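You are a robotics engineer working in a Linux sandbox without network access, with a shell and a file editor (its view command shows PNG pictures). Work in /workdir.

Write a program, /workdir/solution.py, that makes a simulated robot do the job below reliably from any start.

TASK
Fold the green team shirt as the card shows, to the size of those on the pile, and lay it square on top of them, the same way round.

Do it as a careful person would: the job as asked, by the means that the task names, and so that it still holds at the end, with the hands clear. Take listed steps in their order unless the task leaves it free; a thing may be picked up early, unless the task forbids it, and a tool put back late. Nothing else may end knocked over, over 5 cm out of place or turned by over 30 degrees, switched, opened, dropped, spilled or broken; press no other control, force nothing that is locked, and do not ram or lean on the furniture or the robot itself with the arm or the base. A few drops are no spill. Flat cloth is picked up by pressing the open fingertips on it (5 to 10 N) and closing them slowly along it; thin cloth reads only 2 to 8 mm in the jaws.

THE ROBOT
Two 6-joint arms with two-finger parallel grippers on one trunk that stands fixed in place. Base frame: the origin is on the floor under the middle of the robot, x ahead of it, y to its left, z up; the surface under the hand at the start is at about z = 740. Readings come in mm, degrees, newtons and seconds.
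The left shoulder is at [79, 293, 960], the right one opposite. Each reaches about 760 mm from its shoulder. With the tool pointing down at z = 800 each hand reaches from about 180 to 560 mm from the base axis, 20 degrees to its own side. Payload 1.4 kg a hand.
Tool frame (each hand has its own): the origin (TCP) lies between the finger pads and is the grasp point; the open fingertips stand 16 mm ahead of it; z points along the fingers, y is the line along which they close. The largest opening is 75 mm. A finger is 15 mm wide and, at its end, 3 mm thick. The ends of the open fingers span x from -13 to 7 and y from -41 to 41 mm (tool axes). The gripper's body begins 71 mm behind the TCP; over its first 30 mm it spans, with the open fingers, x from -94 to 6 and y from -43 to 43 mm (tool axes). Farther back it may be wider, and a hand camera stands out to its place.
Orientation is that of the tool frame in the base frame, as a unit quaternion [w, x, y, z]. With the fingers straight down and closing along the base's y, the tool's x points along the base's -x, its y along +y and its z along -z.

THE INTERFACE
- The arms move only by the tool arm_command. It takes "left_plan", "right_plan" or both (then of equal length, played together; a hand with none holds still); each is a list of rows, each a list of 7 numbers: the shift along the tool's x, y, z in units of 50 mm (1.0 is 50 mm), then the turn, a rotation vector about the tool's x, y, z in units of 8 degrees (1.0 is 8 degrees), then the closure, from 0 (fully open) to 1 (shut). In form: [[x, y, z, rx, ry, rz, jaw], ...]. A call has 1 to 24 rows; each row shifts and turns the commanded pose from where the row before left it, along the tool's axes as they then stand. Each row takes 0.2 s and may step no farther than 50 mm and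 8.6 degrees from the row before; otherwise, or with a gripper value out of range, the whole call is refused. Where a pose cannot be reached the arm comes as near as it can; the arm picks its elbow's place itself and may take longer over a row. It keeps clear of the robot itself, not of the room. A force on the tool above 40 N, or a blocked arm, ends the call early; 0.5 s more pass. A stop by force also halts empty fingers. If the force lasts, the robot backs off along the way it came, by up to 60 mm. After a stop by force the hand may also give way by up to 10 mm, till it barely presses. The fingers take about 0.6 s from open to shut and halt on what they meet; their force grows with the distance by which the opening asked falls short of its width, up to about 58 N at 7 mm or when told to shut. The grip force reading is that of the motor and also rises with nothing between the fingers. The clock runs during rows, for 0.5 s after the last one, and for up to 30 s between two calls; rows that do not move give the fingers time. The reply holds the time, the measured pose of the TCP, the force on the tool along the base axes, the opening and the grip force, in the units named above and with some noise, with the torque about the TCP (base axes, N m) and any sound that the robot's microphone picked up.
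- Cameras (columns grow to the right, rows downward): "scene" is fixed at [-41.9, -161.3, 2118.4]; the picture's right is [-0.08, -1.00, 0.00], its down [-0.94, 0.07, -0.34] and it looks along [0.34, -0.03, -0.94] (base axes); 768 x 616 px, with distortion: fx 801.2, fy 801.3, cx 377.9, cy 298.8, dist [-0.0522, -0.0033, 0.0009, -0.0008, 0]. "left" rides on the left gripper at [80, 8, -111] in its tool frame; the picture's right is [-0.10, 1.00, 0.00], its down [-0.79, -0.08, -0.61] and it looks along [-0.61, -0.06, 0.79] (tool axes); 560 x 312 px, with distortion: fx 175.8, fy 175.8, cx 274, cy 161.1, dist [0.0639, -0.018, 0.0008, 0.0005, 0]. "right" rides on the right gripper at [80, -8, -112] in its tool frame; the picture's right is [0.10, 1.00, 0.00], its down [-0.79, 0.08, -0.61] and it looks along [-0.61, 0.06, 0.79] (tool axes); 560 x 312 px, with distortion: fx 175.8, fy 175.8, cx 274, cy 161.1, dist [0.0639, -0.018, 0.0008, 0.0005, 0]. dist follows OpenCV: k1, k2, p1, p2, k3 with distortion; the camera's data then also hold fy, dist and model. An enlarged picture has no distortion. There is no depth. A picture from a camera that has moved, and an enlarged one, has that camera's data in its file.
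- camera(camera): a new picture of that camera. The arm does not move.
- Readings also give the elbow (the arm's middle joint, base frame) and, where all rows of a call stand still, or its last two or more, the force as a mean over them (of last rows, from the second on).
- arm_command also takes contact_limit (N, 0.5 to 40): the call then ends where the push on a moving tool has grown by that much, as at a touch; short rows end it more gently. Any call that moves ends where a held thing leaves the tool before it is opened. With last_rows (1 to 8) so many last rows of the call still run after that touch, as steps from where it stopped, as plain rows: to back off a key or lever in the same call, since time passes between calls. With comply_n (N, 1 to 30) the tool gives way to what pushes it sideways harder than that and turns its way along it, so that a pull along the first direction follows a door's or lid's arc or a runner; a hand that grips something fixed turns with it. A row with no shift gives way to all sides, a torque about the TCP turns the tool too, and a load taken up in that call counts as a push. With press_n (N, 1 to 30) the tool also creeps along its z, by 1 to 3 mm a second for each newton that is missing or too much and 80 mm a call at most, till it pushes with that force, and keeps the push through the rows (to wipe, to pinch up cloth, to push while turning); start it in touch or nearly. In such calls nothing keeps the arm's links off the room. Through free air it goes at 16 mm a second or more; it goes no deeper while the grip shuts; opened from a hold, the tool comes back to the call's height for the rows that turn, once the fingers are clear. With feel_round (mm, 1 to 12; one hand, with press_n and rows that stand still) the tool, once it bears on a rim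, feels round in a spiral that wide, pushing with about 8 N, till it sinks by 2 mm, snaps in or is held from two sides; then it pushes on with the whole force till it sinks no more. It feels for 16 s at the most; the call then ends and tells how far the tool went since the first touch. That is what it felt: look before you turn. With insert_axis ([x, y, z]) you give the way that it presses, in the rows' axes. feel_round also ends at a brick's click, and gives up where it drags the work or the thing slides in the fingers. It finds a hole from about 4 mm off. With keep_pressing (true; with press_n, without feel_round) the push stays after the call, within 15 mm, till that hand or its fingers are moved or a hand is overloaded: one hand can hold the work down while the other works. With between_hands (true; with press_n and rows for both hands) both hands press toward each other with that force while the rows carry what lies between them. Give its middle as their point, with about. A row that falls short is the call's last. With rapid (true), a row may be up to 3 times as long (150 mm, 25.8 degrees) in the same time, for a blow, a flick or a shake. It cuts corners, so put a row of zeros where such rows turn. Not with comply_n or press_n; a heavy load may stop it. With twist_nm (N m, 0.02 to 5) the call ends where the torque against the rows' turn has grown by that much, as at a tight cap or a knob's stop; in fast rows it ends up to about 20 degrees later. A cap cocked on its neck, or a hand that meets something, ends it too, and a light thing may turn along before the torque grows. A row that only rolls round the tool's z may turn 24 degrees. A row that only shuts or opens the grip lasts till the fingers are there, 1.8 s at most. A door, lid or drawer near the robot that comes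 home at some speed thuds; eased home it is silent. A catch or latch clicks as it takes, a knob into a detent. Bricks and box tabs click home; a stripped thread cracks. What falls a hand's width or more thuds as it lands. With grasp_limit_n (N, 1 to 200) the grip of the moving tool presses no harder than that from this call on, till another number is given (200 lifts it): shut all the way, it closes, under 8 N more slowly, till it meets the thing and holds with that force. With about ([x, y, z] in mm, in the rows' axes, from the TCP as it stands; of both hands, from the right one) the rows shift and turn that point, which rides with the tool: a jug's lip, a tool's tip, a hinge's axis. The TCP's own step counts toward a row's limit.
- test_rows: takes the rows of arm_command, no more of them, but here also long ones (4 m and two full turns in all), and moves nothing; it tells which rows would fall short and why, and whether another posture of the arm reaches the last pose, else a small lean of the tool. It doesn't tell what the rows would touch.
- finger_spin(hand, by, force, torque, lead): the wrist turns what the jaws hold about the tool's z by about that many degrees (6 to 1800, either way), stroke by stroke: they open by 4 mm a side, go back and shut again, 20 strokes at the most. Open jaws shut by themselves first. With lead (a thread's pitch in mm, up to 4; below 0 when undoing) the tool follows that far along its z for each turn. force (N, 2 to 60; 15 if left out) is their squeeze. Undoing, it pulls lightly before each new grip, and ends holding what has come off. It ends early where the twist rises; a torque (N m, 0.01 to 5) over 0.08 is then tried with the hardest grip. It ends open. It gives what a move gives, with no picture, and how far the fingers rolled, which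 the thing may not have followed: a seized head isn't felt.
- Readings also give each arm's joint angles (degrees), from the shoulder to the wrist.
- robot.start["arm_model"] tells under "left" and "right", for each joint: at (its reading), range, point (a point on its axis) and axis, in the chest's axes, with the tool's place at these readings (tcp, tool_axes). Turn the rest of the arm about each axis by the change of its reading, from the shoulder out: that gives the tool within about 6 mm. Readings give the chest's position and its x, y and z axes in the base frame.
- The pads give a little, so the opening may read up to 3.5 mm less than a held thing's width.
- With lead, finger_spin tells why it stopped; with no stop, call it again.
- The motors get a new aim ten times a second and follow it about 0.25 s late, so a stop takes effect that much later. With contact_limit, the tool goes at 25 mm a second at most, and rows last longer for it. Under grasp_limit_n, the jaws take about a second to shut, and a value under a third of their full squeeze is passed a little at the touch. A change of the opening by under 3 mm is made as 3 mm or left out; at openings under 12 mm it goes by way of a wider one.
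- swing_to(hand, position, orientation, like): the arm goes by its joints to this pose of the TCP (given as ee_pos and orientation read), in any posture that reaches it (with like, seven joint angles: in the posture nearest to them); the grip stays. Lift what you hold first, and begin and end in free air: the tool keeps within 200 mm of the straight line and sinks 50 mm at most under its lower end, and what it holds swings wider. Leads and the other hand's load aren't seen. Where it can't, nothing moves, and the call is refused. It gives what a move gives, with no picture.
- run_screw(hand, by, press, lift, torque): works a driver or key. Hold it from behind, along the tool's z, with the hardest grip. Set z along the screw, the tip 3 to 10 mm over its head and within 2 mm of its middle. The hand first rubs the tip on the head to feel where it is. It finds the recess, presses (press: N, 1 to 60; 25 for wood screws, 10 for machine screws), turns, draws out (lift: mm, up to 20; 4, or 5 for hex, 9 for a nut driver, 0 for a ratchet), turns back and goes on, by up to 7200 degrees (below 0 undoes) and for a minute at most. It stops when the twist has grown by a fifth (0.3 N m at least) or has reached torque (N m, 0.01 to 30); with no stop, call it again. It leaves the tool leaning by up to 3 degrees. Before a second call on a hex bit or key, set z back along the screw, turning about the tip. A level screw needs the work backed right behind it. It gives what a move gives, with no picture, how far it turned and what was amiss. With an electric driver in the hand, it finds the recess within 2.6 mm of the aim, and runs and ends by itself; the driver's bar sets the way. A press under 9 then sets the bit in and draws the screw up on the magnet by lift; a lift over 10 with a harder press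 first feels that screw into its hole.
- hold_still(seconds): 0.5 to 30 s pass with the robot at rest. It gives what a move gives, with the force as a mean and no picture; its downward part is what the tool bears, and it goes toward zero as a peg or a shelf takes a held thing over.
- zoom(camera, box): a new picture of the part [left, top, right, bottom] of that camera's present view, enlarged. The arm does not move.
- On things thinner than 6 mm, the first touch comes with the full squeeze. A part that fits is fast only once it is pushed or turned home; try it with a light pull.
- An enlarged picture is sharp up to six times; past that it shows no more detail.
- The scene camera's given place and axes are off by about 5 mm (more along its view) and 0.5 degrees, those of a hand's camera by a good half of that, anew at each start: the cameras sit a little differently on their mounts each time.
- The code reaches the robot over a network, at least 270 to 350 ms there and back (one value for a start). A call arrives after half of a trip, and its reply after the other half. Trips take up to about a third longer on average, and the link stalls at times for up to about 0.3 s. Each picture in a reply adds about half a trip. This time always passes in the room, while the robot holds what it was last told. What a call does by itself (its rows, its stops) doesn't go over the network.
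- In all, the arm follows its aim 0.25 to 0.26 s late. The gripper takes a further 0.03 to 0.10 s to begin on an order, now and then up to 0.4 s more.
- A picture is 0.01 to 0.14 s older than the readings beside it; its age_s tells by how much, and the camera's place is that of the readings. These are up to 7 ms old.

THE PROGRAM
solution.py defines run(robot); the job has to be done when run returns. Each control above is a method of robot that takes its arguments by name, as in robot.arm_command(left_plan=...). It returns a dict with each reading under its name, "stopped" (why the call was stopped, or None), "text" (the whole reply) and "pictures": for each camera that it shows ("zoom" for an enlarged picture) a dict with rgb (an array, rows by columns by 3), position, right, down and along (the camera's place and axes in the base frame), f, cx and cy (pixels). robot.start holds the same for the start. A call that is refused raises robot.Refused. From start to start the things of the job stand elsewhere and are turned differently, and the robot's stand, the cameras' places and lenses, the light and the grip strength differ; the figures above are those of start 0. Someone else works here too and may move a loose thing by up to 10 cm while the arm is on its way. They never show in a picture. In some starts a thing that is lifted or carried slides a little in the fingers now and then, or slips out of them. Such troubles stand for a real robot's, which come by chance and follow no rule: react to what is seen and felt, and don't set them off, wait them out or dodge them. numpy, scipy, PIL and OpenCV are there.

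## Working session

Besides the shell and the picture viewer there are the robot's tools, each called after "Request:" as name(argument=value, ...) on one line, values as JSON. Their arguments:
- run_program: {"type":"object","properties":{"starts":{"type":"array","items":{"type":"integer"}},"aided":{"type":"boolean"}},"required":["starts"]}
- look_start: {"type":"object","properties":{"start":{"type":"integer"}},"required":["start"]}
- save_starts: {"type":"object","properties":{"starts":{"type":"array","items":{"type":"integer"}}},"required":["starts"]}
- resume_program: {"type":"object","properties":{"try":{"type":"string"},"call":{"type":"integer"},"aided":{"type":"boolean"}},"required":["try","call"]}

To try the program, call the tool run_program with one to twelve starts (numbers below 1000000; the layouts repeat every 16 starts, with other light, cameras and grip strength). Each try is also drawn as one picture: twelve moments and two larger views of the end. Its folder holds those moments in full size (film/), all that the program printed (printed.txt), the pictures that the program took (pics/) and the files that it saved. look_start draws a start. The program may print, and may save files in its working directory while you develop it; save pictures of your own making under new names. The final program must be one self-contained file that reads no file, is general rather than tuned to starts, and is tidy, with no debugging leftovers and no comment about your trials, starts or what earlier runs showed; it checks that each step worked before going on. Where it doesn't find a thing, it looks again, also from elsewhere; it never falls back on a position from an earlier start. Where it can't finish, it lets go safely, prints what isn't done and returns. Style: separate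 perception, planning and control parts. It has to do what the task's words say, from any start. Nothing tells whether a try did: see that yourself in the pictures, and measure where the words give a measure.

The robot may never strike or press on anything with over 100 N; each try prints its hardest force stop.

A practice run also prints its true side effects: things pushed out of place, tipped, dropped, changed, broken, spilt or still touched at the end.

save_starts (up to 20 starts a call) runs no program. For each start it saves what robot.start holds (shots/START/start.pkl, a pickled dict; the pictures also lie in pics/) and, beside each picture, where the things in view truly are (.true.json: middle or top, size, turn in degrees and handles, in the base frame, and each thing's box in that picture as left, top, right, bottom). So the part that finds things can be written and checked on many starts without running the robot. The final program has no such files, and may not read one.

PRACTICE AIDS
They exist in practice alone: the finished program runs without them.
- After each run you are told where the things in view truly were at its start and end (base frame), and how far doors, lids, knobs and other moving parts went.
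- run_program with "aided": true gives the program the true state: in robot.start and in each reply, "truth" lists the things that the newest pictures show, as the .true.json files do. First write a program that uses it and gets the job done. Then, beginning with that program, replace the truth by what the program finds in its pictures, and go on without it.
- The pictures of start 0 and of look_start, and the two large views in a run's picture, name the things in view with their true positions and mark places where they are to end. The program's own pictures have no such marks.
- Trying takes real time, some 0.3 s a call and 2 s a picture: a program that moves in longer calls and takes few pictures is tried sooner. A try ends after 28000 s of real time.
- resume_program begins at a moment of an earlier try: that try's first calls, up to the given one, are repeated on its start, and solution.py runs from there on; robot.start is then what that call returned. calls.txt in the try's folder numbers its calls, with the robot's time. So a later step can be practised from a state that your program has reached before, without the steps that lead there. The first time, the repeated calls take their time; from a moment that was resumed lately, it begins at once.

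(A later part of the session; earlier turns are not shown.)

```bash
cd /workdir; cat src/[a-e]_*.py > solution.py; wc solution.py; python -c "import solution"; grep -n "open(\|pickle\|truth\|savez\|imwrite" solution.py; ls runs | tail -3
```

```text
 1629  9356 74539 solution.py
028_start397
028_start398
028_start399
```

```bash
cd /workdir; cat src/a_geometry.py src/b_perception.py
```

```text
"""Fold the green team shirt as the card shows and lay it on the pile.

The hands first look at the spread shirt from several sides; its outline tells
where it lies and how far each arm's readings are off. Then the sides and the
sleeves go in, and the hem goes up to the collar. The packet is turned round on
the table, taken by its collar end, laid face up on the pile and smoothed. A
pile that both hands cannot reach is slid nearer for that, and back afterwards.

Units are mm, degrees and newtons. A garment's own axes are u (towards the
collar) and v (to the left of that).
"""
import re
from collections import namedtuple
from contextlib import contextmanager, suppress
from itertools import product

import cv2
import numpy as np
from scipy.spatial.transform import Rotation

# ---------------------------------------------------------------- geometry

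TABLE = 740.0
UP = np.array([0.0, 0.0, 1.0])
SIDE = {"left": 1, "right": -1}
OTHER = {"left": "right", "right": "left"}


class GiveUp(Exception):
    """The job cannot go on; the message says why."""


def dot(a, b):
    return (a * b).sum(-1)


def norm(a):
    return np.linalg.norm(a, axis=-1)


def wrap(angle):
    return (angle + 180) % 360 - 180


def heading(yaw):
    a = np.radians(yaw)
    return np.stack([np.cos(a), np.sin(a), 0 * a], -1)


def bearing(vector):
    return np.degrees(np.arctan2(vector[..., 1], vector[..., 0]))


def stacked(*columns):
    return np.stack(np.broadcast_arrays(*columns), -1).astype(float)


def turned(degrees):
    return Rotation.from_rotvec(np.radians(degrees)).as_matrix()


def turn_between(a, b):
    return np.degrees(Rotation.from_matrix(a.T @ b).as_rotvec())


class Frame:
    """Level axes: u along the given yaw, v to its left, z up from the origin."""

    def __init__(self, origin, yaw, height=TABLE):
        self.origin = np.array([origin[0], origin[1], height], float)
        self.yaw = float(wrap(yaw))
        self.u, self.v = heading(self.yaw), heading(self.yaw + 90)

    def at(self, u, v, z=0.0):
        return self.origin + stacked(u, v, z) @ np.array([self.u, self.v, UP])

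    def uv(self, points):
        offset = np.asarray(points, float)[..., :2] - self.origin[:2]
        return offset @ np.array([self.u[:2], self.v[:2]]).T

    def moved(self, u=0.0, v=0.0, turn=0.0):
        return Frame(self.at(u, v), self.yaw + turn, self.origin[2])


# -------------------------------------------------------------- kinematics

BASE = {hand: np.array([60.0, 300.0 * s, 960.0]) for hand, s in SIDE.items()}
SHOULDER, UPPER_ARM, FOREARM, WRIST = 20.0, 264.0, 252.2, 74.0
ELBOW_BEND = 0.2402
TOOL = np.array([44.0, 0.0, 166.6])       # the TCP from the wrist, tool axes
STIFFNESS = np.array([80.0, 80.0, 80.0, 10.0, 10.0, 10.0]) * 1000   # N mm/rad
PLATFORM = np.array([[-300.0, -470.0, 788.0], [167.0, 470.0, 862.0]])
HULL = np.array([                         # spheres round the hand: x, y, z, r
    [82, 0, -113, 34], [-85, 35, -85, 17], [-85, -35, -85, 17],
    [0, 35, -80, 17], [0, -35, -80, 17], [-44, 35, -85, 17],
    [-44, -35, -85, 17], [0, 25, 5, 8], [0, -25, 5, 8], [-44, 0, -160, 42],
], float)


def orient(angles):
    """Tool axes for (yaw, lean, roll); at zero the fingers point down.

    The fingers close across the yaw. Lean swings them forward along it, and
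    roll swings them to its left.
    """
    angles = np.asarray(angles, float)
    euler = (angles[..., [0, 2, 1]] * [1, 1, -1]).reshape(-1, 3)
    axes = Rotation.from_euler("ZXY", euler, degrees=True).as_matrix()
    return (axes * [-1, 1, -1]).reshape(angles.shape[:-1] + (3, 3))


def inverse(hand, position, axes):
    """Joint angles for a tool pose, and the room left before full stretch."""
    x, z = axes[..., 0], axes[..., 2]
    wrist = position - axes @ TOOL - BASE[hand]
    swing = bearing(wrist)
    out, across = heading(swing), heading(swing + 90)
    pitch = np.arctan2(dot(z, out), z[..., 2]) % (2 * np.pi)
    link = np.sin(pitch)[..., None] * out + np.cos(pitch)[..., None] * UP
    reach = wrist - WRIST * link - SHOULDER * out
    a, b = UPPER_ARM, FOREARM
    d = np.clip(norm(reach), 30, a + b - 0.1)
    shoulder = (np.arctan2(dot(reach, out), reach[..., 2])
                - np.arccos((a * a + d * d - b * b) / (2 * a * d)))
    elbow = np.pi + ELBOW_BEND - np.arccos((a * a + b * b - d * d) / (2 * a * b))
    unrolled = np.cross(across, link)
    sway = np.arcsin(np.clip(dot(z, across), -1, 1))
    spin = np.arctan2(dot(x, np.cross(z, unrolled)), dot(x, unrolled))
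    rest = np.degrees([shoulder, elbow, pitch - shoulder - elbow, sway, spin])
    return np.stack([swing, *rest], -1), a + b - norm(reach)


def forward(hand, joints):
    """The tool's position and axes at these joint angles."""
    out, across = heading(joints[..., 0]), heading(joints[..., 0] + 90)
    q = np.moveaxis(np.radians(joints), -1, 0)[..., None]

    def along(pitch):
        return np.sin(pitch) * out + np.cos(pitch) * UP

    link = along(q[1] + q[2] + q[3])
    wrist = (BASE[hand] + SHOULDER * out + UPPER_ARM * along(q[1])
             + FOREARM * along(q[1] + q[2] - ELBOW_BEND) + WRIST * link)
    z = np.cos(q[4]) * link + np.sin(q[4]) * across
    unrolled = along(q[1] + q[2] + q[3] + np.pi / 2)
    x = np.cos(q[5]) * unrolled + np.sin(q[5]) * np.cross(z, unrolled)
    axes = np.stack([x, np.cross(z, x), z], -1)
    return wrist + axes @ TOOL, axes


def box_distance(points, box):
    d = np.maximum(box[0] - points, points - box[1])
    return norm(np.maximum(d, 0)) + np.minimum(d.max(-1), 0)


class Arm:
    """One arm, with the errors of its readings and of its camera's place.

    error holds six joint offsets, a shift of the base and one of the camera.
    """

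    spread = np.array([1, 1.5, 1.5, 3, 3, 3, 8, 8, 6, 2.5, 2.5, 2.5], float)

    def __init__(self, hand):
        self.hand = hand
        self.error = np.zeros(12)

    def pose(self, joints, error=None):
        """Where the tool truly is when the motors read these angles."""
        error = self.error if error is None else error
        position, axes = forward(self.hand, joints + error[:6])
        return position + error[6:9], axes

    def joints(self, position, axes):
        """The motor angles that truly bring the tool to this pose."""
        joints, _ = inverse(self.hand, position - self.error[6:9], axes)
        return joints - self.error[:6]

    def margin(self, position, axes):
        """How far a pose keeps from the joints' ends and the robot's body."""
        q, slack = inverse(self.hand, position - self.error[6:9], axes)
        q = q - self.error[:6]
        position, axes = forward(self.hand, q)
        spheres = position[..., None, :] + np.swapaxes(axes @ HULL[:, :3].T, -1, -2)
        radius = HULL[:, 3]
        out, pitch = heading(q[..., 0]), np.radians(q[..., 1:2])
        upper = (np.sin(pitch) * out + np.cos(pitch) * UP)[..., None, :]
        offset = spheres - (BASE[self.hand] + SHOULDER * out)[..., None, :]
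        offset -= np.clip(dot(offset, upper), 0, UPPER_ARM)[..., None] * upper
        foot = spheres - BASE[self.hand]
        foot[..., 2] = np.maximum(foot[..., 2], 0)
        return np.min([
            slack / 1.5, (q[..., 2] - 14) / 2, 175 - q[..., 2], 88 - abs(q[..., 3]),
            88 - abs(q[..., 4]), 118 - abs(q[..., 5]),
            (box_distance(spheres, PLATFORM) - radius).min(-1),
            (norm(offset) - 48 - radius).min(-1),
            (norm(foot) - 50 - radius).min(-1)], 0)

    def pressing(self, joints, point, force):
        """The aim at which the soft joints press a tool point down that hard."""
        position, axes = forward(self.hand, joints + np.eye(7, 6) * 0.1)
        height = (position + axes @ point)[:, 2]
        lever = (height[:6] - height[6]) / np.radians(0.1)
        return joints - np.degrees(force * lever / STIFFNESS)


# -------------------------------------------------------------- perception

HALF_SHIRT = [(0, 182), (294, 181), (281, 217), (378, 280), (418, 220),
              (452, 158), (486, 73), (498, 57), (486, 31), (481, 0)]
FOLDED = np.array([244.0, 215.0, 21.0])       # length, width, thickness
CORNERS = np.array([[1, 1], [1, -1], [-1, -1], [-1, 1]])
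CUFF = np.array([359.0, 231.0])               # where a sleeve is pinched
RIM = TABLE + 4                               # the height of the spread shirt's rim
DISC_AREA = 520.0
MAP_CELL = 8.0
MAP_X, MAP_Y = np.meshgrid(np.arange(0, 1000, MAP_CELL),
                           np.arange(-900, 900, MAP_CELL), indexing="ij")


def mirrored(half):
    """A closed outline from its left half, given from hem to collar."""
    return np.array(list(half) + [(u, -v) for u, v in half[::-1] if v] + half[:1], float)


def spread_outline(_size=()):
    return mirrored(HALF_SHIRT)


def flank_outline(side, _size=()):
    """One side of the spread shirt, from the middle of the hem past the collar."""
    return np.r_[[(0, 0)], spread_outline()[:13]][::side] * [1, side]


def sleeve_outline(side, swing):
    """One sleeve and the collar; swing is the sleeve's shift (u, v) and its turn."""
    outline = spread_outline()[2:13]
    outline[:3] = Frame(CUFF + swing[:2], swing[2]).at(*(outline[:3] - CUFF).T)[:, :2]
    outline[3] += 0.35 * np.asarray(swing[:2])
    return outline[::side] * [1, side]


def strip_outline(size):
    """The shirt with its sides in; size is its width at hem, waist and shoulders."""
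    hem, waist, shoulder = np.divide(size, 2)
    top = np.interp(shoulder, [73, 158], [486, 452])
    return mirrored([(0, hem), (240, waist), (top, shoulder)] + HALF_SHIRT[6:])


def collar_outline(size):
    """The top end of that strip, which stays on the table as the hem rises."""
    outline = strip_outline(size)[1:-2]
    outline[[0, -1]] += 0.6 * (outline[[1, -2]] - outline[[0, -1]])
    return outline


def packet_outline(size):
    """The folded shirt about its middle; size is its length and width."""
    u, v = np.divide(size, 2)
    return mirrored([(-u, v - 10), (10 - u, v), (u - 15, v), (u, v - 15)])


def fold_outline(size):
    """The fold end of the packet, about the middle of the fold; size is its width."""
    v = size[0] / 2
    return np.array([(60, -v), (8, -v), (0, 8 - v), (0, v - 8), (8, v), (60, v)], float)


def sample(image, pixels):
    x, y = np.nan_to_num(pixels, nan=-9).astype(np.float32).reshape(-1, 2).T
    return cv2.remap(image, x[None], y[None], cv2.INTER_LINEAR).reshape(pixels.shape[:-1])


class SceneCamera:
    """The fixed camera; error is a shift and a turn of its given place."""

    spread = np.array([6, 6, 8, 0.5, 0.5, 0.5], float)

    def __init__(self):
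        self.error = np.zeros(6)

    def stance(self, position, axes):
        return position, axes

    def place(self, stance, error):
        return stance[0] + error[:3], turned(error[3:]) @ stance[1]


class HandCamera:
    """A camera on a gripper; it shares the errors of its arm."""

    spread = Arm.spread

    def __init__(self, arm, tool, picture):
        self.arm, self.error = arm, arm.error
        self.offset = tool[1].T @ (np.asarray(picture["position"]) - tool[0])
        self.axes = tool[1].T @ picture_axes(picture)

    def stance(self, position, axes):
        tool = axes @ self.axes.T
        return inverse(self.arm.hand, position - tool @ self.offset, tool)[0]

    def place(self, stance, error):
        position, axes = self.arm.pose(stance, error)
        return position + axes @ (self.offset + error[9:]), axes @ self.axes


def picture_axes(picture):
    return np.column_stack([picture[k] for k in ("right", "down", "along")])


class View:
    """One picture: which pixels are cloth or table, and where the two meet."""

    def __init__(self, camera, picture):
        self.camera = camera
        self.stance = camera.stance(np.asarray(picture["position"], float),
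                                    picture_axes(picture))
        self.lens = np.array([[picture["f"], 0, picture["cx"]],
                              [0, picture.get("fy", picture["f"]), picture["cy"]],
                              [0, 0, 1]], float)
        self.dist = np.array(picture.get("dist", np.zeros(5)), float)
        self.rgb = cv2.GaussianBlur(picture["rgb"].astype(np.float32), (0, 0), 0.7)
        red, green, blue = cv2.split(self.rgb)
        self.greenness = (green - (red + blue) / 2) / (red + green + blue + 10)
        self.pale = np.minimum(np.minimum(red, green), blue)
        self.cloth = (self.greenness > 0.11) & (green > 1.15 * red)
        bright = max(0.6 * np.percentile(self.pale, 90), 70)
        self.table = (self.greenness < 0.045) & (self.pale > bright)
        self.rim, self.beyond_rim = self._find_rim()

    def _find_rim(self):
        """Rays to the cloth's rim against the table, and to a pixel outside."""
        mask = self.cloth.astype(np.uint8)
        contours = cv2.findContours(mask, cv2.RETR_LIST, cv2.CHAIN_APPROX_NONE)[0]
        contours = [c[::3, 0] for c in contours if len(c) > 60]
        if not contours:
            return np.zeros((0, 3)), np.zeros((0, 3))
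        pixels = np.concatenate(contours).astype(np.float32)
        soft = cv2.GaussianBlur(mask.astype(np.float32), (0, 0), 1.5)
        normal = -stacked(*[sample(cv2.Sobel(soft, -1, *d), pixels) for d in ((1, 0), (0, 1))])
        normal /= norm(normal)[:, None] + 1e-9
        inside, outside, farther = (sample(self.pale, pixels + k * normal) for k in (-3, 4, 12))
        bright = np.maximum(1.8 * inside + 15, 75)
        lit, shaded = outside > bright, (farther > bright) & (outside > inside)
        keep = (lit | shaded) & (sample(self.greenness, pixels + 4 * normal) < 0.05)
        profile = stacked(*[sample(self.pale, pixels + k * normal)
                            for k in np.arange(-2, 3.1, 0.5)])
        share = np.clip((profile - inside[:, None]) / (outside - inside + 1e-6)[:, None], 0, 1)
        pixels = (pixels + normal * np.where(lit, 3.25 - 0.5 * share.sum(1), 0.5)[:, None])[keep]
        return self.rays(pixels), self.rays(pixels + normal[keep])

    def rays(self, pixels):
        if len(pixels) == 0:
            return np.zeros((0, 3))
        flat = cv2.undistortPoints(np.asarray(pixels, float)[:, None], self.lens, self.dist)
        return stacked(*flat[:, 0].T, 1)

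    def place(self, error=None):
        return self.camera.place(self.stance, self.camera.error if error is None else error)

    def land(self, rays, height, error=None):
        """Where these rays meet a level plane."""
        origin, axes = self.place(error)
        way = rays @ axes.T
        return origin + way * ((height - origin[2]) / np.minimum(way[:, 2:], -1e-3))

    def pixels(self, points):
        origin, axes = self.place()
        local = (points - origin) @ axes
        flat = local[..., :2] / np.where(local[..., 2:] > 1, local[..., 2:], np.nan)
        r2 = dot(flat, flat)
        r2 = np.where(r2 < 3.6, r2, np.nan)
        flat = flat * (1 + self.dist[0] * r2 + self.dist[1] * r2 ** 2)[..., None]
        return flat * np.diag(self.lens)[:2] + self.lens[:2, 2]

    def hide(self, corners):
        """Leave out whatever shows within the solid that has these corners."""
        corners = np.asarray(corners, float)
        between = np.linspace(corners[:, None], corners[None], 9).reshape(-1, 3)
        pixels = self.pixels(between)
        pixels = pixels[np.isfinite(pixels).all(1)]
        if len(pixels) < 3:
            return
        mask = np.zeros(self.cloth.shape, np.uint8)
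        cv2.fillConvexPoly(mask, cv2.convexHull(pixels.astype(np.int32)), 1)
        self.cloth, self.table = self.cloth & (mask == 0), self.table & (mask == 0)
        if len(self.rim):
            origin, axes = self.place()
            keep = sample(mask, self.pixels(origin + 100 * self.rim @ axes.T)) == 0
            self.rim, self.beyond_rim = self.rim[keep], self.beyond_rim[keep]

    def from_above(self, image, points):
        x, y = cv2.split(np.nan_to_num(self.pixels(points), nan=-9).astype(np.float32))
        return cv2.remap(image, x, y, cv2.INTER_LINEAR)


def cloth_map(views, height):
    """A map of the table: 1 where cloth shows, -1 where the bare top does."""
    grid = stacked(MAP_X, MAP_Y, height)
    votes = [view.from_above(view.cloth.astype(np.float32) - view.table, grid) for view in views]
    return np.clip(np.sum(votes, 0), -1, 1)


def search(seen, outline, yaws, near, radius):
    """The place near a point at which an outline best matches the map.

    Returns its frame and a score, which is 1 for a full and perfect view.
    """
    half = int(norm(outline).max() / MAP_CELL) + 5
    allowed = np.hypot(MAP_X - near[0], MAP_Y - near[1]) <= radius
    best = (None, -np.inf)
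    for yaw in yaws:
        corners = Frame((0, 0), yaw).at(*outline.T)[:, [1, 0]] / MAP_CELL + half
        inside = np.zeros((2 * half + 1,) * 2, np.uint8)
        cv2.fillPoly(inside, [np.round(corners * 16).astype(np.int32)], 1, shift=4)
        band = cv2.dilate(inside, np.ones((7, 7), np.uint8)) - inside
        kernel = (inside / inside.sum() - band / band.sum()).astype(np.float32) / 2
        score = cv2.filter2D(seen, -1, kernel, borderType=cv2.BORDER_CONSTANT)
        cell = np.unravel_index(np.where(allowed, score, -9).argmax(), score.shape)
        if score[cell] > best[1]:
            best = Frame((MAP_X[cell], MAP_Y[cell]), yaw), float(score[cell])
    return best


def outline_sides(outline):
    """The start, the span and the outward normal of each side."""
    span = np.diff(outline, axis=0)
    return outline[:-1], span, stacked(-span[:, 1], span[:, 0]) / (norm(span)[:, None] + 1e-9)


def match_rim(view, frame, outline, height, gate, error=None):
    """Pair rim points with the outline's sides.

    Returns which points, their sides, their noise, and how far outside they
    seem because a thick edge, seen aslant, hides the table behind it.
    """
    points = frame.uv(view.land(view.rim, height, error))
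    outward = frame.uv(view.land(view.beyond_rim, height, error)) - points
    start, span, normal = outline_sides(outline)
    origin = view.place(error)[0]
    slant = (points - frame.uv(origin)) @ normal.T / (origin[2] - height)
    blur = (height - RIM) * np.maximum(slant, -0.3 * slant)
    bulge = (height - RIM) * (np.hypot(1, slant) - 1 + 0.5 * np.maximum(slant, 0))
    offset = points[:, None] - start - bulge[..., None] * normal
    share = np.clip(dot(offset, span) / (dot(span, span) + 1e-9), 0, 1)
    distance = norm(offset - share[..., None] * span)
    step = outward @ normal.T
    distance[step < 0.45 * norm(outward)[:, None]] = np.inf
    pairs = np.arange(len(points)), distance.argmin(1)
    pixel = step[pairs]
    index = np.flatnonzero((distance[pairs] < gate * np.clip(pixel, 1, 2.5)) & (pixel < 7))
    noise = norm(stacked(pixel, 1.5, blur[pairs]))
    return index, pairs[1][index], noise[index], bulge[pairs][index]


Fit = namedtuple("Fit", "frame size doubt")


def fit_outline(views, frame, shape, size=(), leeway=(), height=RIM,
                gates=(20, 14, 9, 6, 4, 4), calibrate=False):
    """Lay an outline, shape(size), on the rims that the views show.

    leeway says how far each size may differ from the given one. With
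    calibrate, the cameras' errors are found too. The result also holds the
    doubt that is left about the least certain corner.
    """
    cameras = list(dict.fromkeys(v.camera for v in views)) if calibrate else []
    own = 3 + len(size)
    ends = np.cumsum([own] + [len(c.error) for c in cameras])
    slot = {c: slice(a, b) for c, a, b in zip(cameras, ends, ends[1:])}
    x = np.concatenate([frame.origin[:2], [frame.yaw], size] + [c.error for c in cameras])
    expected = np.concatenate([x[:own], np.zeros(len(x) - own)])
    spread = np.concatenate([[40, 40, 12], leeway] + [c.spread for c in cameras])

    def error(view, x):
        return x[slot[view.camera]] if calibrate else None

    def misfit(points, sides, x):
        start, _, normal = outline_sides(shape(x[3:own]))
        return dot(Frame(x, x[2]).uv(points) - start[sides], normal[sides])

    for gate in gates:
        stiffness = np.diag(spread ** -2.0)
        pull = (expected - x) / spread ** 2
        outline = shape(x[3:own])
        for view in (v for v in views if len(v.rim)):
            index, sides, noise, bulge = match_rim(view, Frame(x, x[2]), outline, height, gate,
                                                   error(view, x))
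            if len(index) < 8:
                continue
            points = view.land(view.rim[index], height, error(view, x))
            now = misfit(points, sides, x)
            slope = np.zeros((len(index), len(x)))
            for k, nudged in enumerate(x + 0.01 * np.eye(len(x))):
                if k < own:
                    slope[:, k] = (misfit(points, sides, nudged) - now) / 0.01
                elif slot[view.camera].start <= k < slot[view.camera].stop:
                    moved = view.land(view.rim[index], height, error(view, nudged))
                    slope[:, k] = (misfit(moved, sides, x) - now) / 0.01
            now -= bulge
            weight = min(1, 30 / len(index)) / noise ** 2 / (1 + (now / noise / gate * 3) ** 2)
            stiffness += slope.T @ (slope * weight[:, None])
            pull -= slope.T @ (now * weight)
        x = x + np.linalg.solve(stiffness, pull)
    for camera in cameras:
        camera.error[:] = x[slot[camera]]
    corners = np.array([Frame(y, y[2]).at(*shape(y[3:own]).T).ravel()
                        for y in x + 0.01 * np.eye(own + 1, len(x), -1)])
    slope = (corners[1:] - corners[0]).T / 0.01
    doubt = np.sqrt(dot(slope @ np.linalg.inv(stiffness)[:own, :own], slope).max())
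    return Fit(Frame(x, x[2]), x[3:own], doubt)


def see_print(view, height):
    """The chest prints in a view, taken to lie level at about this height.

    Each is a frame at the print's disc, with u pointing away from its line of
    text, and the size of a pixel there.
    """
    red, green, blue = cv2.split(view.rgb)
    yellow = (blue < 0.55 * green) & (red > 0.92 * green) & (red > 70)
    _, _, stats, middles = cv2.connectedComponentsWithStats(yellow.astype(np.uint8))
    found = []
    for area, middle in zip(stats[1:, cv2.CC_STAT_AREA], middles[1:]):
        disc, right, below = view.land(view.rays(middle + np.eye(3, 2, -1)), height)
        pixel = np.sqrt(norm(np.cross(right - disc, below - disc)))
        if area < 12 or not 0.45 < area * pixel ** 2 / DISC_AREA < 1.8:
            continue
        ring = disc + np.array([[16], [26]])[..., None] * heading(np.arange(0, 360, 10))
        if view.from_above(view.greenness, ring)[1].mean() < 0.1:
            continue
        white, ground = np.median(view.from_above(view.pale, ring), 1)
        yaws = np.arange(0, 360, 2.0)
        reach, along = np.arange(-54, -17, 2.0), np.r_[-56:-19:2, 20:57:2]
        grid = (disc + reach[:, None, None, None] * heading(yaws)[:, None]
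                + along[:, None] * heading(yaws + 90)[:, None])
        ink = view.from_above(view.pale, grid.reshape(len(reach), -1, 3))
        ink = ink.reshape(len(reach), len(yaws), 2, -1).mean(-1) - ground
        line = (ink[7:12].mean(0) - np.maximum(ink[:3].mean(0), ink[-3:].mean(0))).min(-1)
        if white < ground + 30 or line.max() < 0.12 * (white - ground):
            continue
        ink = np.maximum(ink[:, line.argmax()] - 0.3 * line.max(), 1e-3)
        right_end, left_end = reach @ ink / ink.sum(0)
        yaw = yaws[line.argmax()] + np.degrees((right_end - left_end) / 76)
        found.append((Frame(disc, yaw, height), pixel))
    return found


def locate_print(views, height, near, radius, doubt=15.0):
    """The frame of the print near a point, or None if no view shows one.

    Its height is found from the views too; doubt is how far from the given
    height it may be.
    """
    stiffness, pull = np.diag([0, 0, doubt ** -2.0]), UP * height / doubt ** 2
    facing = np.zeros(3)
    for view in views:
        for frame, pixel in see_print(view, height):
            if norm(frame.uv(near)) < radius:
                way = frame.origin - view.place()[0]
                weight = 1 / (1 + pixel ** 2 + (dot(way, way) / 250 ** 2))
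                across = weight * (np.eye(3) - np.outer(way, way) / dot(way, way))
                stiffness, pull = stiffness + across, pull + across @ frame.origin
                facing += weight * frame.u
    if not facing.any():
        return None
    disc = np.linalg.solve(stiffness, pull)
    return Frame(disc, bearing(facing), disc[2])


def covered(views, frame, corner, size):
    """The share of a patch of the table that the views show under cloth."""
    patch = frame.at(*np.meshgrid(*np.linspace(corner, np.add(corner, size), 8).T), 3)
    cloth = sum(view.from_above(view.cloth.astype(np.float32), patch).sum() for view in views)
    table = sum(view.from_above(view.table.astype(np.float32), patch).sum() for view in views)
    return (cloth + 1) / (cloth + table + 2)


def stack_corners(frame, margin, height):
    """The corners of a box that holds a stack of folded shirts with this margin."""
    table = Frame(frame.origin, frame.yaw)
    return [table.at(u, v, z) for u, v in CORNERS * (FOLDED[:2] / 2 + margin) for z in (0, height)]


def juts_out(views, frame):
    """Whether the views show cloth well outside a stack whose top has this frame."""
    for view in views:
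        view.hide(stack_corners(frame, 35, frame.origin[2] - TABLE + 12))
    return sum((norm(frame.uv(view.land(view.rim, RIM))) < 260).sum() for view in views) > 15


def bare_area(view, frame, outline, slack=12):
    """The area in cm2 well within an outline in which a view shows bare table."""
    low, high = outline.min(0) - slack, outline.max(0) + slack
    u, v = np.mgrid[low[0]:high[0]:4, low[1]:high[1]:4]
    inside = np.zeros(u.shape, np.uint8)
    cv2.fillPoly(inside, [np.round((outline - low)[:, ::-1] * 4).astype(np.int32)], 1, shift=4)
    inside = cv2.erode(inside, np.ones((slack // 2 + 1,) * 2, np.uint8)) > 0
    table = view.from_above(view.table.astype(np.float32), frame.at(u, v, RIM - TABLE))
    return 0.16 * (inside & (table > 0.5)).sum()
```

```bash
cd /workdir; cat src/c_planning.py
```

```text
# ---------------------------------------------------------------- planning

Pose = namedtuple("Pose", "position axes gap")
OPEN = 75.0
SHIRT_MIDDLE = np.array([255.0, 0.0])
CORNER = (30.0, 158.0)                        # where a side is pinched (u, v)
CORNER_IN = (30.0, 42.0, 19.0)                # and where that pinch is let go (u, v, z)
CUFF_IN = (361.0, -5.0, 26.0)
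SWING = np.array([-29.0, -30.0, 13.0])        # of a sleeve, as the corner below it goes in
BLADE_LEAN = -39.5                            # lays the fingers' long edges level
ROOM = 8.0                                    # the margin that a path should keep


def fingertips(axes):
    """The tool point with which the ends of the fingers meet the table."""
    return stacked(-7 * np.clip(6 * axes[..., 2, 0], -1, 1), 0, 16)


def blades(axes):
    """The middle of the fingers' long edges, as a tool point."""
    return np.broadcast_to([-51.0, 0.0, -19.0], axes.shape[:-1])


def placed(point, axes, gap=OPEN, touch=fingertips):
    return Pose(point - dot(axes, touch(axes)[..., None, :]), axes, gap)


def touching(pose, touch=fingertips):
    return pose.position + pose.axes @ touch(pose.axes)


def shifted(pose, shift=0.0, gap=None):
    return Pose(pose.position + shift, pose.axes, pose.gap if gap is None else gap)


def pressed(arm, pose, force, touch=fingertips):
    """The aim that holds a pose against the table with that force."""
    joints = arm.pressing(arm.joints(pose.position, pose.axes), touch(pose.axes), force)
    return Pose(*arm.pose(joints), pose.gap)


def line(a, b, rows):
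    turn = turn_between(a.axes, b.axes)
    return [Pose(a.position + s * (b.position - a.position), a.axes @ turned(s * turn),
                 a.gap + s * (b.gap - a.gap)) for s in np.arange(1, rows + 1) / rows]


def rows_between(a, b, step=49.0, turn=8.5):
    return int(max(norm(a.position - b.position) / step,
                   norm(turn_between(a.axes, b.axes)) / turn)) + 1


def swing(arm, a, b, rows=None):
    """A path through free air along which the joints move evenly."""
    rows = rows or rows_between(a, b, 42, 7.5)
    first, last = arm.joints(a.position, a.axes), arm.joints(b.position, b.axes)
    return [Pose(*arm.pose(first + s * (last - first)), a.gap + s * (b.gap - a.gap))
            for s in np.arange(1, rows + 1) / rows]


def room(arm, path):
    return arm.margin(np.array([p.position for p in path]), np.array([p.axes for p in path])).min()


def raised(arm, pose):
    """The pose lifted clear of the cloth, and tipped as far as the arm needs."""
    tips = np.arange(-12, 13, 4)
    position, axes = pose.position + 70 * UP, pose.axes @ turned(stacked(0, tips, 0))
    cost = abs(tips) + 10 * np.maximum(ROOM - arm.margin(position, axes), 0)
    return Pose(position, axes[cost.argmin()], pose.gap)


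Stroke = namedtuple("Stroke", "arm path force touch room")


def plan_stroke(arm, points, angles, force, gap=OPEN, touch=fingertips):
    """Press the fingers on the cloth and draw them along these points."""
    path = follow(points, angles, gap, touch)
    above = [raised(arm, path[k]) for k in (0, -1)]
    below = [pressed(arm, path[k], force, touch) for k in (0, -1)]
    return Stroke(arm, path, force, touch, min(room(arm, path + above + below), ROOM))


def steer(arm, points, wish, leeway):
    """The angles nearest to the wished ones at which the arm follows the points.

    leeway gives a step and a number of steps for each of yaw, lean and roll.
    """
    points = np.atleast_2d(points)
    steps = np.stack(np.meshgrid(*[np.arange(-n, n + 1) for _, n in leeway]), -1).reshape(-1, 3)
    angles = np.broadcast_to(wish, points.shape)[:, None] + steps * [s for s, _ in leeway]
    poses = placed(points[:, None], orient(angles))
    cost = dot(steps, steps) + 30 * np.maximum(ROOM - arm.margin(poses.position, poses.axes), 0)
    total, before = cost[0], []
    if len(points) > 1:
        jump = 4.0 * norm(steps[:, None] - steps) ** 2
        for here in cost[1:]:
            before.append((total[:, None] + jump).argmin(0))
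            total = (total[:, None] + jump).min(0) + here
    choice = [total.argmin()]
    for links in before[::-1]:
        choice.insert(0, links[choice[0]])
    return angles[np.arange(len(points)), choice]


def follow(points, angles, gap=0.0, touch=fingertips):
    return [placed(p, axes, gap, touch) for p, axes in zip(points, orient(angles))]


class Grip:
    """A pinch: one finger stays at the point, the other gathers cloth up to it.

    That one starts the given way from the point, by as much as the opening.
    """

    def __init__(self, arm, point, way, angles, opening):
        self.arm, self.point, self.opening = arm, point, opening
        self.angles, self.axes = angles, orient(angles)
        self.way = self.axes[:, 1] * np.sign(self.axes[:, 1] @ way)

    def pose(self, height=0.0, gap=None):
        gap = self.opening if gap is None else gap
        level = self.way * [1, 1, 0]
        lift = height + abs(self.way[2]) * gap / 2
        return placed(self.point + level * gap / 2 + UP * lift, self.axes, gap)

    def approach(self):
        return [self.pose(70), self.pose(50), self.pose(30)]

    def closing(self, force):
        start, end = (pressed(self.arm, self.pose(0, gap), force) for gap in (self.opening, 0))
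        return (line(self.pose(30), self.pose(), 3) + line(self.pose(), start, 2) + [start]
                + line(start, end, 6) + [end] * 2)


def letting_go(end, onward, sweep, back):
    """Open away from the cloth, brush its gathered edge out and rise."""
    across = end.axes[:, 1] * np.sign(end.axes[:, 1] @ onward)
    opened = shifted(end, 15 * across + UP * max(0, -30 * across[2]), 30.0)
    swept = shifted(opened, sweep * onward)
    return (line(end, opened, 2) + [opened] + line(opened, swept, 3)
            + line(swept, shifted(swept, back + 45 * UP), 2))


def arc(start, end, rise, rows):
    """Points of a half turn from start to end; rise is 1 for a half circle."""
    angle = np.linspace(0, np.pi, rows + 1)[:, None]
    return (start + (end - start) * (1 - np.cos(angle)) / 2
            + UP * rise * norm(end - start) / 2 * np.sin(angle))


Flip = namedtuple("Flip", "grip force carry release room")

# Ways to pinch, taken in turn while the fingers come up empty: how much deeper
# in the cloth, the roll that sets the gathering finger lower, and the push.
Knack = namedtuple("Knack", "deeper dip force")
KNACKS = [Knack(0, 2, 6), Knack(14, -2, 8), Knack(8, 6, 8), Knack(22, 1, 10)]


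def plan_flip(arm, shirt, side, start, end, knack, opening, first, last, leeway, rise, sweep, rows):
    """Pinch the shirt at (u, v) on one side and turn that part over, inward.

    first and last are the wished angles of the hand at the two ends.
    """
    inward = -side * shirt.v
    du, dv = knack.deeper * (SHIRT_MIDDLE - start) / norm(SHIRT_MIDDLE - start)
    here = shirt.at(start[0] + du, side * (start[1] + dv))
    there = shirt.at(end[0] + du, side * (end[1] - dv), end[2])
    opening, first = opening - dv, np.subtract(first, [0, 0, knack.dip * side])
    angles, = steer(arm, here - inward * opening / 2, first, leeway[:2] + [(1, 0)])
    last = np.add(last, [first[0] - angles[0], 0, 0])
    last, = steer(arm, there + inward * (sweep + 12), last, leeway)
    grip = Grip(arm, here, -inward, angles, opening)
    carry = follow(arc(here + 8 * UP, there, rise, rows), np.linspace(angles, last, rows + 1))
    outward = heading(bearing(there - BASE[arm.hand]))
    back = -35 * outward * (norm(there - BASE[arm.hand]) > 500)
    release = letting_go(carry[-1], inward, sweep, back)
    whole = grip.approach() + [grip.pose()] + carry + release
    return Flip(grip, knack.force, carry, release, room(arm, whole))


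def plan_corner(arm, shirt, side, _size=(), knack=KNACKS[0]):
    """Take the shirt's side near the hem and lay it in."""
    return plan_flip(arm, shirt, side, CORNER, CORNER_IN, knack, opening=44,
                     first=(shirt.yaw, -6, 0), last=(shirt.yaw, -6, 20 * side),
                     leeway=[(6, 5), (6, 5), (8, 4)], rise=0.7, sweep=22, rows=10)


def plan_sleeve(arm, shirt, side, swing=SWING, knack=KNACKS[0]):
    """Take a sleeve by its cuff and lay it across, the shirt's side with it."""
    return plan_flip(arm, shirt, side, CUFF + swing[:2], CUFF_IN, knack, opening=46,
                     first=(shirt.yaw + (25 + swing[2]) * side, 8, 0),
                     last=(shirt.yaw - 25 * side, 8, 20 * side),
                     leeway=[(5, 7), (8, 6), (8, 6)], rise=0.4, sweep=35, rows=16)


def best_plan(planner, arms, shirt, side, *details):
    """The plan for the arm on that side, or for the other if it has more room."""
    near, far = (planner(arms[hand], shirt, side, *details) for hand in list(SIDE)[::side])
    return near if near.room >= min(far.room, ROOM - 2) else far


# How an edge is pinched: how far in the finger that stays and the one that gathers
# come down, and the tilt that swings both away from the robot. At the packet the
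# outer finger stands fast on the table, so that no layer slips out beneath it.
Bite = namedtuple("Bite", "stay gather tilt")
HEM_BITE, COLLAR_BITE = Bite(32.0, -16.0, 0.0), Bite(6.0, 72.0, 5.0)
INSET = 25.0                                  # how far from the edge's ends
NARROW_HEM, NARROW_COLLAR = 170.0, 205.0


def leans_apart(width):
    """The leans at which two hands at the ends of an edge clear one another."""
    leans = np.arange(19, 35, 3)
    gaps = width - 2 * INSET + heading(leans) @ [-202, 174, 0]
    return leans[(gaps >= 20) | (leans == leans[-1])]


def plan_edge_grips(arms, edge, bite, width, lean):
    """Pinches near both ends of an edge that faces the robot."""
    grips, across = {}, (bite.gather - bite.stay) * edge.u
    for hand, side in SIDE.items():
        point = edge.at(bite.stay, side * (width / 2 - INSET))
        wish = (edge.yaw - 90 * side, lean, bite.tilt * side)
        angles, = steer(arms[hand], point + across / 2, wish, [(1, 0), (1, 0), (3, 8)])
        grips[hand] = Grip(arms[hand], point, across, angles, norm(across))
    return grips


def edge_room(arms, edge, bite, width=FOLDED[1]):
    """The room for those pinches, less for hands that cannot keep their tilt."""
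    return min(room(g.arm, g.approach()[1:] + [g.pose(), g.pose(0, 0)])
               - abs(g.angles[2] - bite.tilt * SIDE[hand]) / 2
               for hand, g in plan_edge_grips(arms, edge, bite, width, 26).items())


def plan_pair(grips, middles, yaws, tilts=0.0, taut=10.0, lead=0.0):
    """Carry both pinches along a path of their midpoint, the edge taut between.

    lead is a shift of the left hand; the right one makes the opposite shift.
    """
    lifted = np.clip((np.maximum.accumulate(middles[:, 2]) - TABLE) / 60, 0, 1)
    half = norm(grips["left"].point - grips["right"].point) / 2 + taut * lifted
    yaws, paths = np.broadcast_to(yaws, half.shape), {}
    for hand, grip in grips.items():
        side = SIDE[hand]
        points = middles + side * (half[:, None] * heading(yaws + 90) + lead)
        wish = stacked(yaws - 90 * side, grip.angles[1], side * tilts)
        paths[hand] = follow(points, steer(grip.arm, points, wish, [(1, 0), (1, 0), (4, 12)]))
    return paths


def pair_release(paths, onward):
    """Let go at each path's last pose but one, and brush the edge out to its last."""
    released = {}
    for hand, (*carry, last, swept) in paths.items():
        opened, swept = shifted(last, 15 * onward, 30.0), shifted(swept, gap=30.0)
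        opening = [last] * 2 + line(last, opened, 2) + [opened]
        rising = [shifted(swept, 28 * UP - 4 * onward), shifted(swept, 50 * UP - 30 * onward)]
        released[hand] = carry + opening + line(opened, swept, 4) + rising
    return released


def pair_room(grips, paths):
    return min(room(grips[hand].arm, path) for hand, path in paths.items())


HEM_TOP = np.array([265.0, 270.0])            # the x and the height to which the hem rises
COLLAR_TIP = 498.0
HEM_END = np.array([432.0, 32.0])             # the u and the height at which it is let go


def hem_top(strip):
    return (HEM_TOP[0] - strip.origin[0]) / strip.u[0]


def plan_hem_lift(grips, strip):
    """Raise the hem, which draws the collar within reach; also tell where that goes."""
    top = hem_top(strip)
    middles = np.linspace(strip.at(HEM_BITE.stay, 0, 8), strip.at(top, 0, HEM_TOP[1]), 12)
    return plan_pair(grips, middles, strip.yaw), strip.moved(top + 71 - HEM_TOP[1])


def plan_hem_fold(grips, strip, drawn):
    """Swing the raised hem down on the collar, where that now lies, and let go."""
    end, aside = strip.uv(drawn.at(HEM_END[0] - HEM_BITE.stay, 0))
    fold = strip.uv(drawn.at(COLLAR_TIP - FOLDED[0] + 10, 0))[0]
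    top, high, low = hem_top(strip), HEM_TOP[1], HEM_END[1]
    hang, angle = FOLDED[0] - HEM_BITE.stay - 10, np.linspace(0, np.pi / 2, 13)
    u = np.r_[top, (top + fold) / 2, fold + (end - fold) * np.sin(angle), end + HEM_BITE.stay + 20]
    z = np.r_[high, (high + hang) / 2, low + (hang - low) * np.cos(angle), low]
    middles = strip.at(u, np.linspace(0, aside, len(u)), z)
    return pair_release(plan_pair(grips, middles, strip.yaw), strip.u)


def plan_slide(arms, shirt, shift):
    """Draw the spread shirt along by a fingertip near its leading edge."""
    way = shift / norm(shift)
    start, span, _ = outline_sides(spread_outline())
    rim = np.linspace(start, start + span, 30).reshape(-1, 2) - SHIRT_MIDDLE
    lead = rim[np.argmax(rim @ way / norm(rim))]
    plans = []
    for arm, share in product(arms.values(), (0.85, 0.75, 0.65)):
        first = SHIRT_MIDDLE + share * lead
        points = shirt.at(*np.linspace(first, first + shift, int(norm(shift) / 12) + 3).T)
        wish = (bearing(points[0] - BASE[arm.hand]), 5, 0)
        ends = [steer(arm, point, wish, [(1, 0), (4, 12), (1, 0)])[0] for point in points[[0, -1]]]
        angles = max(ends, key=lambda a: abs(a[1] - 5))
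        plan = plan_stroke(arm, points, [angles] * len(points), 6, gap=0.0)
        plans.append((plan, abs(angles[1]) / 20 - 10 * share))
    return max(plans, key=lambda plan: plan[0].room - plan[1])[0]


def working_room(arms, shirt):
    """The least room that any pinch on the spread shirt would leave."""
    nearest = shirt.at(0, np.array([-1, 1]) * HALF_SHIRT[0][1])[:, 0].min()
    least = min(edge_room(arms, shirt.moved(-10), HEM_BITE, NARROW_HEM) - 4,
                nearest - PLATFORM[1, 0] - 55)
    for side in (-1, 1):
        for planner in (plan_corner, plan_sleeve):
            if least > -4:
                least = min(least, best_plan(planner, arms, shirt, side).room)
    return least


def choose_shift(arms, shirt):
    """The shortest slide (u, v) that brings the whole shirt within easy reach."""
    if working_room(arms, shirt) >= 2:
        return np.zeros(2)
    best = np.array([min(250 + 2 * abs(shirt.yaw), 272), np.clip(shirt.origin[1], -60, 200)])
    shifts = [shirt.uv(best + [x, y]) for x in (0, 12, -10) for y in (0, -25, 25)]
    rooms = [min(working_room(arms, shirt.moved(*s)), 3) - abs(s[1]) / 25 for s in shifts]
    return shifts[np.argmax(rooms)]


SPIN_GAIN = 0.8                               # the share of the hand's turn that the packet follows
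CREEP = 2.0                                   # how far it slips to the right as the pile goes back
HANG = 185.0                                  # how far it hangs below the fingers
LAY_END = np.array([58.0, 22.0])              # where on the pile they let go, and how high
BRUSH_END = 130.0                             # how far they then brush the collar end out
LAY_TILT = 16.0
TRAIL_END = np.array([135.0, 80.0])           # where they stop to look at the trailing fold
TRAIL = 117.0                                 # how far behind them it should then lie

# How the packet hangs from the pinches: how much longer than it should, by how
# much more at the left hand, and how far the hands are to the left of its middle.
Hang = namedtuple("Hang", "longer skew aside")
EVEN = Hang(0.0, 0.0, 0.0)
KEPT = np.array([0.8, 0.6, 0.6])              # the share of each that shows again on the pile


def plan_spin(arm, packet, goal):
    """Turn and shift the packet under the open fingertips; it lags the turn."""
    turn = np.clip(wrap(goal.yaw - packet.yaw) / SPIN_GAIN, -200, 200)
    rows = int(max(abs(turn) / 8, norm(goal.origin - packet.origin) / 20)) + 3
    points = np.linspace(packet.at(0, 0, 8), goal.at(0, 0, 8), rows)
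    yaws = bearing(points - BASE[arm.hand]).mean() + turn * np.linspace(-0.5, 0.5, rows)
    angles = steer(arm, points, stacked(yaws, 13, 0), [(1, 0), (3, 6), (3, 2)])
    return plan_stroke(arm, points, angles, 6)


def collar_edge(packet):
    """The collar end of a packet that lies with that end towards the robot."""
    return packet.frame.moved(packet.size[0] / 2, 0, 180)


def lay_points(pile, hang=EVEN):
    """Down in front of the pile, then away over it so that the fold trails.

    Returns the hands' midpoints, their tilts and the left hand's leads.
    """
    share = np.linspace(0, 1, 15)
    near, end, low = -FOLDED[0] / 2 - 15, *LAY_END
    sinking = low + (HANG - 25 - low) * (1 - np.minimum(share / 0.95, 1) ** 2)
    u = np.r_[near + 30, near, near, near + (end - near) * share, BRUSH_END]
    z = np.r_[HANG + 25, HANG + 20, HANG - 5, sinking, low]
    points = pile.at(u, CREEP + hang.aside, z)
    pull = points - pile.at(near, CREEP + hang.aside, low)
    pull /= norm(pull)[:, None]
    pull[-1] = 0
    return points + hang.longer * pull, np.r_[0, 0, 0, share, 1] * LAY_TILT, hang.skew * pull


def peel_points(edge):
    return np.linspace(edge.at(COLLAR_BITE.stay, 0, 8), edge.at(90, 0, 85), 7)


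def plan_peel(grips, edge):
    """Raise the packet's collar end, just enough to bare the table where it lay."""
    return plan_pair(grips, peel_points(edge), edge.yaw, COLLAR_BITE.tilt, taut=6)


def plan_put_back(grips, edge, rows):
    """Lay the collar end down again, from so many rows up the peel, and brush it out."""
    points = np.r_[peel_points(edge)[rows:1:-1], edge.at([30, -35], 0, 22)]
    return pair_release(plan_pair(grips, points, edge.yaw, taut=6), -edge.u)


def plan_trail(grips, edge):
    """Let the peeled packet hang, then trail its fold on the table as it will on the pile."""
    share = np.linspace(0, 1, 10)
    top, (end, low) = edge.at(0, 0, HANG + 25), TRAIL_END
    sinking = edge.at(end * share, 0, low + (HANG - 10 - low) * (1 - share ** 2))
    points = np.r_[np.linspace(peel_points(edge)[-1], top, 9), [top], sinking]
    return plan_pair(grips, points, edge.yaw, taut=6)


def measure_hang(fold, tips):
    """How the packet hangs, from the frame of its trailing fold and the two fingertips."""
    left, right = (fold.uv(tips[hand]) for hand in SIDE)
    length, aside = (left + right) / 2
    hang = KEPT * [length - TRAIL, (left - right)[0] / 2, aside]
    return Hang(*np.clip(hang, [-55, -20, -20], 20))


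def plan_lay(grips, edge, pile, hang):
    """Lift the trailing packet off the table, carry it over and lay it on the pile."""
    lay, tilts, leads = lay_points(pile, hang)
    top = edge.at(100, 0, lay[0, 2] - TABLE)
    lift = np.linspace(edge.at(TRAIL_END[0], 0, TRAIL_END[1]), top, 9)
    share = (1 - np.cos(np.linspace(0, np.pi, 14)[1:-1])) / 2
    carry = top + share[:, None] * (lay[0] - top)
    share = np.r_[np.zeros(len(lift)), share]
    yaws = edge.yaw + wrap(pile.yaw - edge.yaw) * np.r_[share, np.ones(len(lay))]
    paths = plan_pair(grips, np.r_[lift, carry, lay], yaws, np.r_[0 * share, tilts], taut=6,
                      lead=np.r_[share[:, None] * leads[0], leads])
    return pair_release(paths, pile.u)


def plan_smoothing(arms, pile):
    """Brush the middle of the laid shirt towards its collar, the fingers laid flat."""
    points = pile.at(np.linspace(15, 140, 8), 0, LAY_END[1] + 1)
    plans = []
    for arm, yaw in product(arms.values(), (-90, 90, -80, 100, 80)):
        angles = [(pile.yaw + yaw, BLADE_LEAN, 0)] * len(points)
        plans.append(plan_stroke(arm, points, angles, 0.3, gap=0.0, touch=blades))
    return max(plans, key=lambda plan: plan.room)


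def lay_room(arms, pile):
    """The least room that the two hands have while they lay the packet on this pile."""
    grips = plan_edge_grips(arms, Frame((350, 0), 0), COLLAR_BITE, FOLDED[1], 22)
    points, tilts, _ = (values[[1, 3, 10, -2, -1]] for values in lay_points(pile))
    paths = plan_pair(grips, points, pile.yaw, tilts, taut=0)
    tilt = max(abs(pose.axes[:, 2] @ pile.u) for path in paths.values() for pose in path)
    return min(pair_room(grips, paths), 28 - np.degrees(np.arcsin(tilt)))


def choose_pile_place(arms, pile):
    """The nearest place for the pile at which both hands reach all over it."""
    if lay_room(arms, pile) >= 4:
        return pile
    places = [Frame((x, y), np.clip(pile.yaw, -13, 8), pile.origin[2])
              for x in range(360, 450, 20) for y in range(-300, -90, 20)]
    for place in sorted(places, key=lambda p: norm(p.origin - pile.origin)):
        if min(lay_room(arms, place.moved(u, v)) for u, v in ((-12, -12), (12, -12))) >= 4:
            return place
    raise GiveUp("there is no place at which both hands reach the pile")


def clearance(packet, pile):
    """The gap between a packet and a pile that lie at these frames."""
    corners = CORNERS * FOLDED[:2] / 2
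    rim = np.linspace(corners, np.roll(corners, 1, 0), 8).reshape(-1, 2)
    return (abs(pile.uv(packet.at(*rim.T))) - FOLDED[:2] / 2).max(1).min()


def choose_turning_place(place):
    """Where to leave the packet: collar towards the robot, beside the pile's place."""
    goals = [Frame((428, y), 176) for y in range(60, 200, 10)]
    return next((goal for goal in goals if clearance(goal, place) > 60), goals[-1])


def plan_drag(arm, start, goal, height, force):
    """Slide the pile under the open fingers, laid flat and across its way if they can be."""
    share = np.linspace(0, 1, int(norm(goal.origin - start.origin) / 16) + 4)
    share = (share + (1 - np.cos(np.pi * share)) / 2) / 2
    way, turn = goal.origin - start.origin, wrap(goal.yaw - start.yaw)
    swing = bearing(start.origin + way / 2 - BASE[arm.hand])
    plans = []
    for offset in (0, 30, -30):
        points = start.at(0, offset, height) + share[:, None] * way
        for yaw in swing + np.arange(-90, 91, 10):
            angles = stacked(yaw + turn * (share - 0.5), BLADE_LEAN, 0)
            askew = abs(np.sin(np.radians(yaw - bearing(way))))
            plan = plan_stroke(arm, points, angles, force, touch=blades)
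            plans.append((plan, 2 * askew + abs(offset) / 15))
    return max(plans, key=lambda plan: plan[0].room - plan[1])[0]
```

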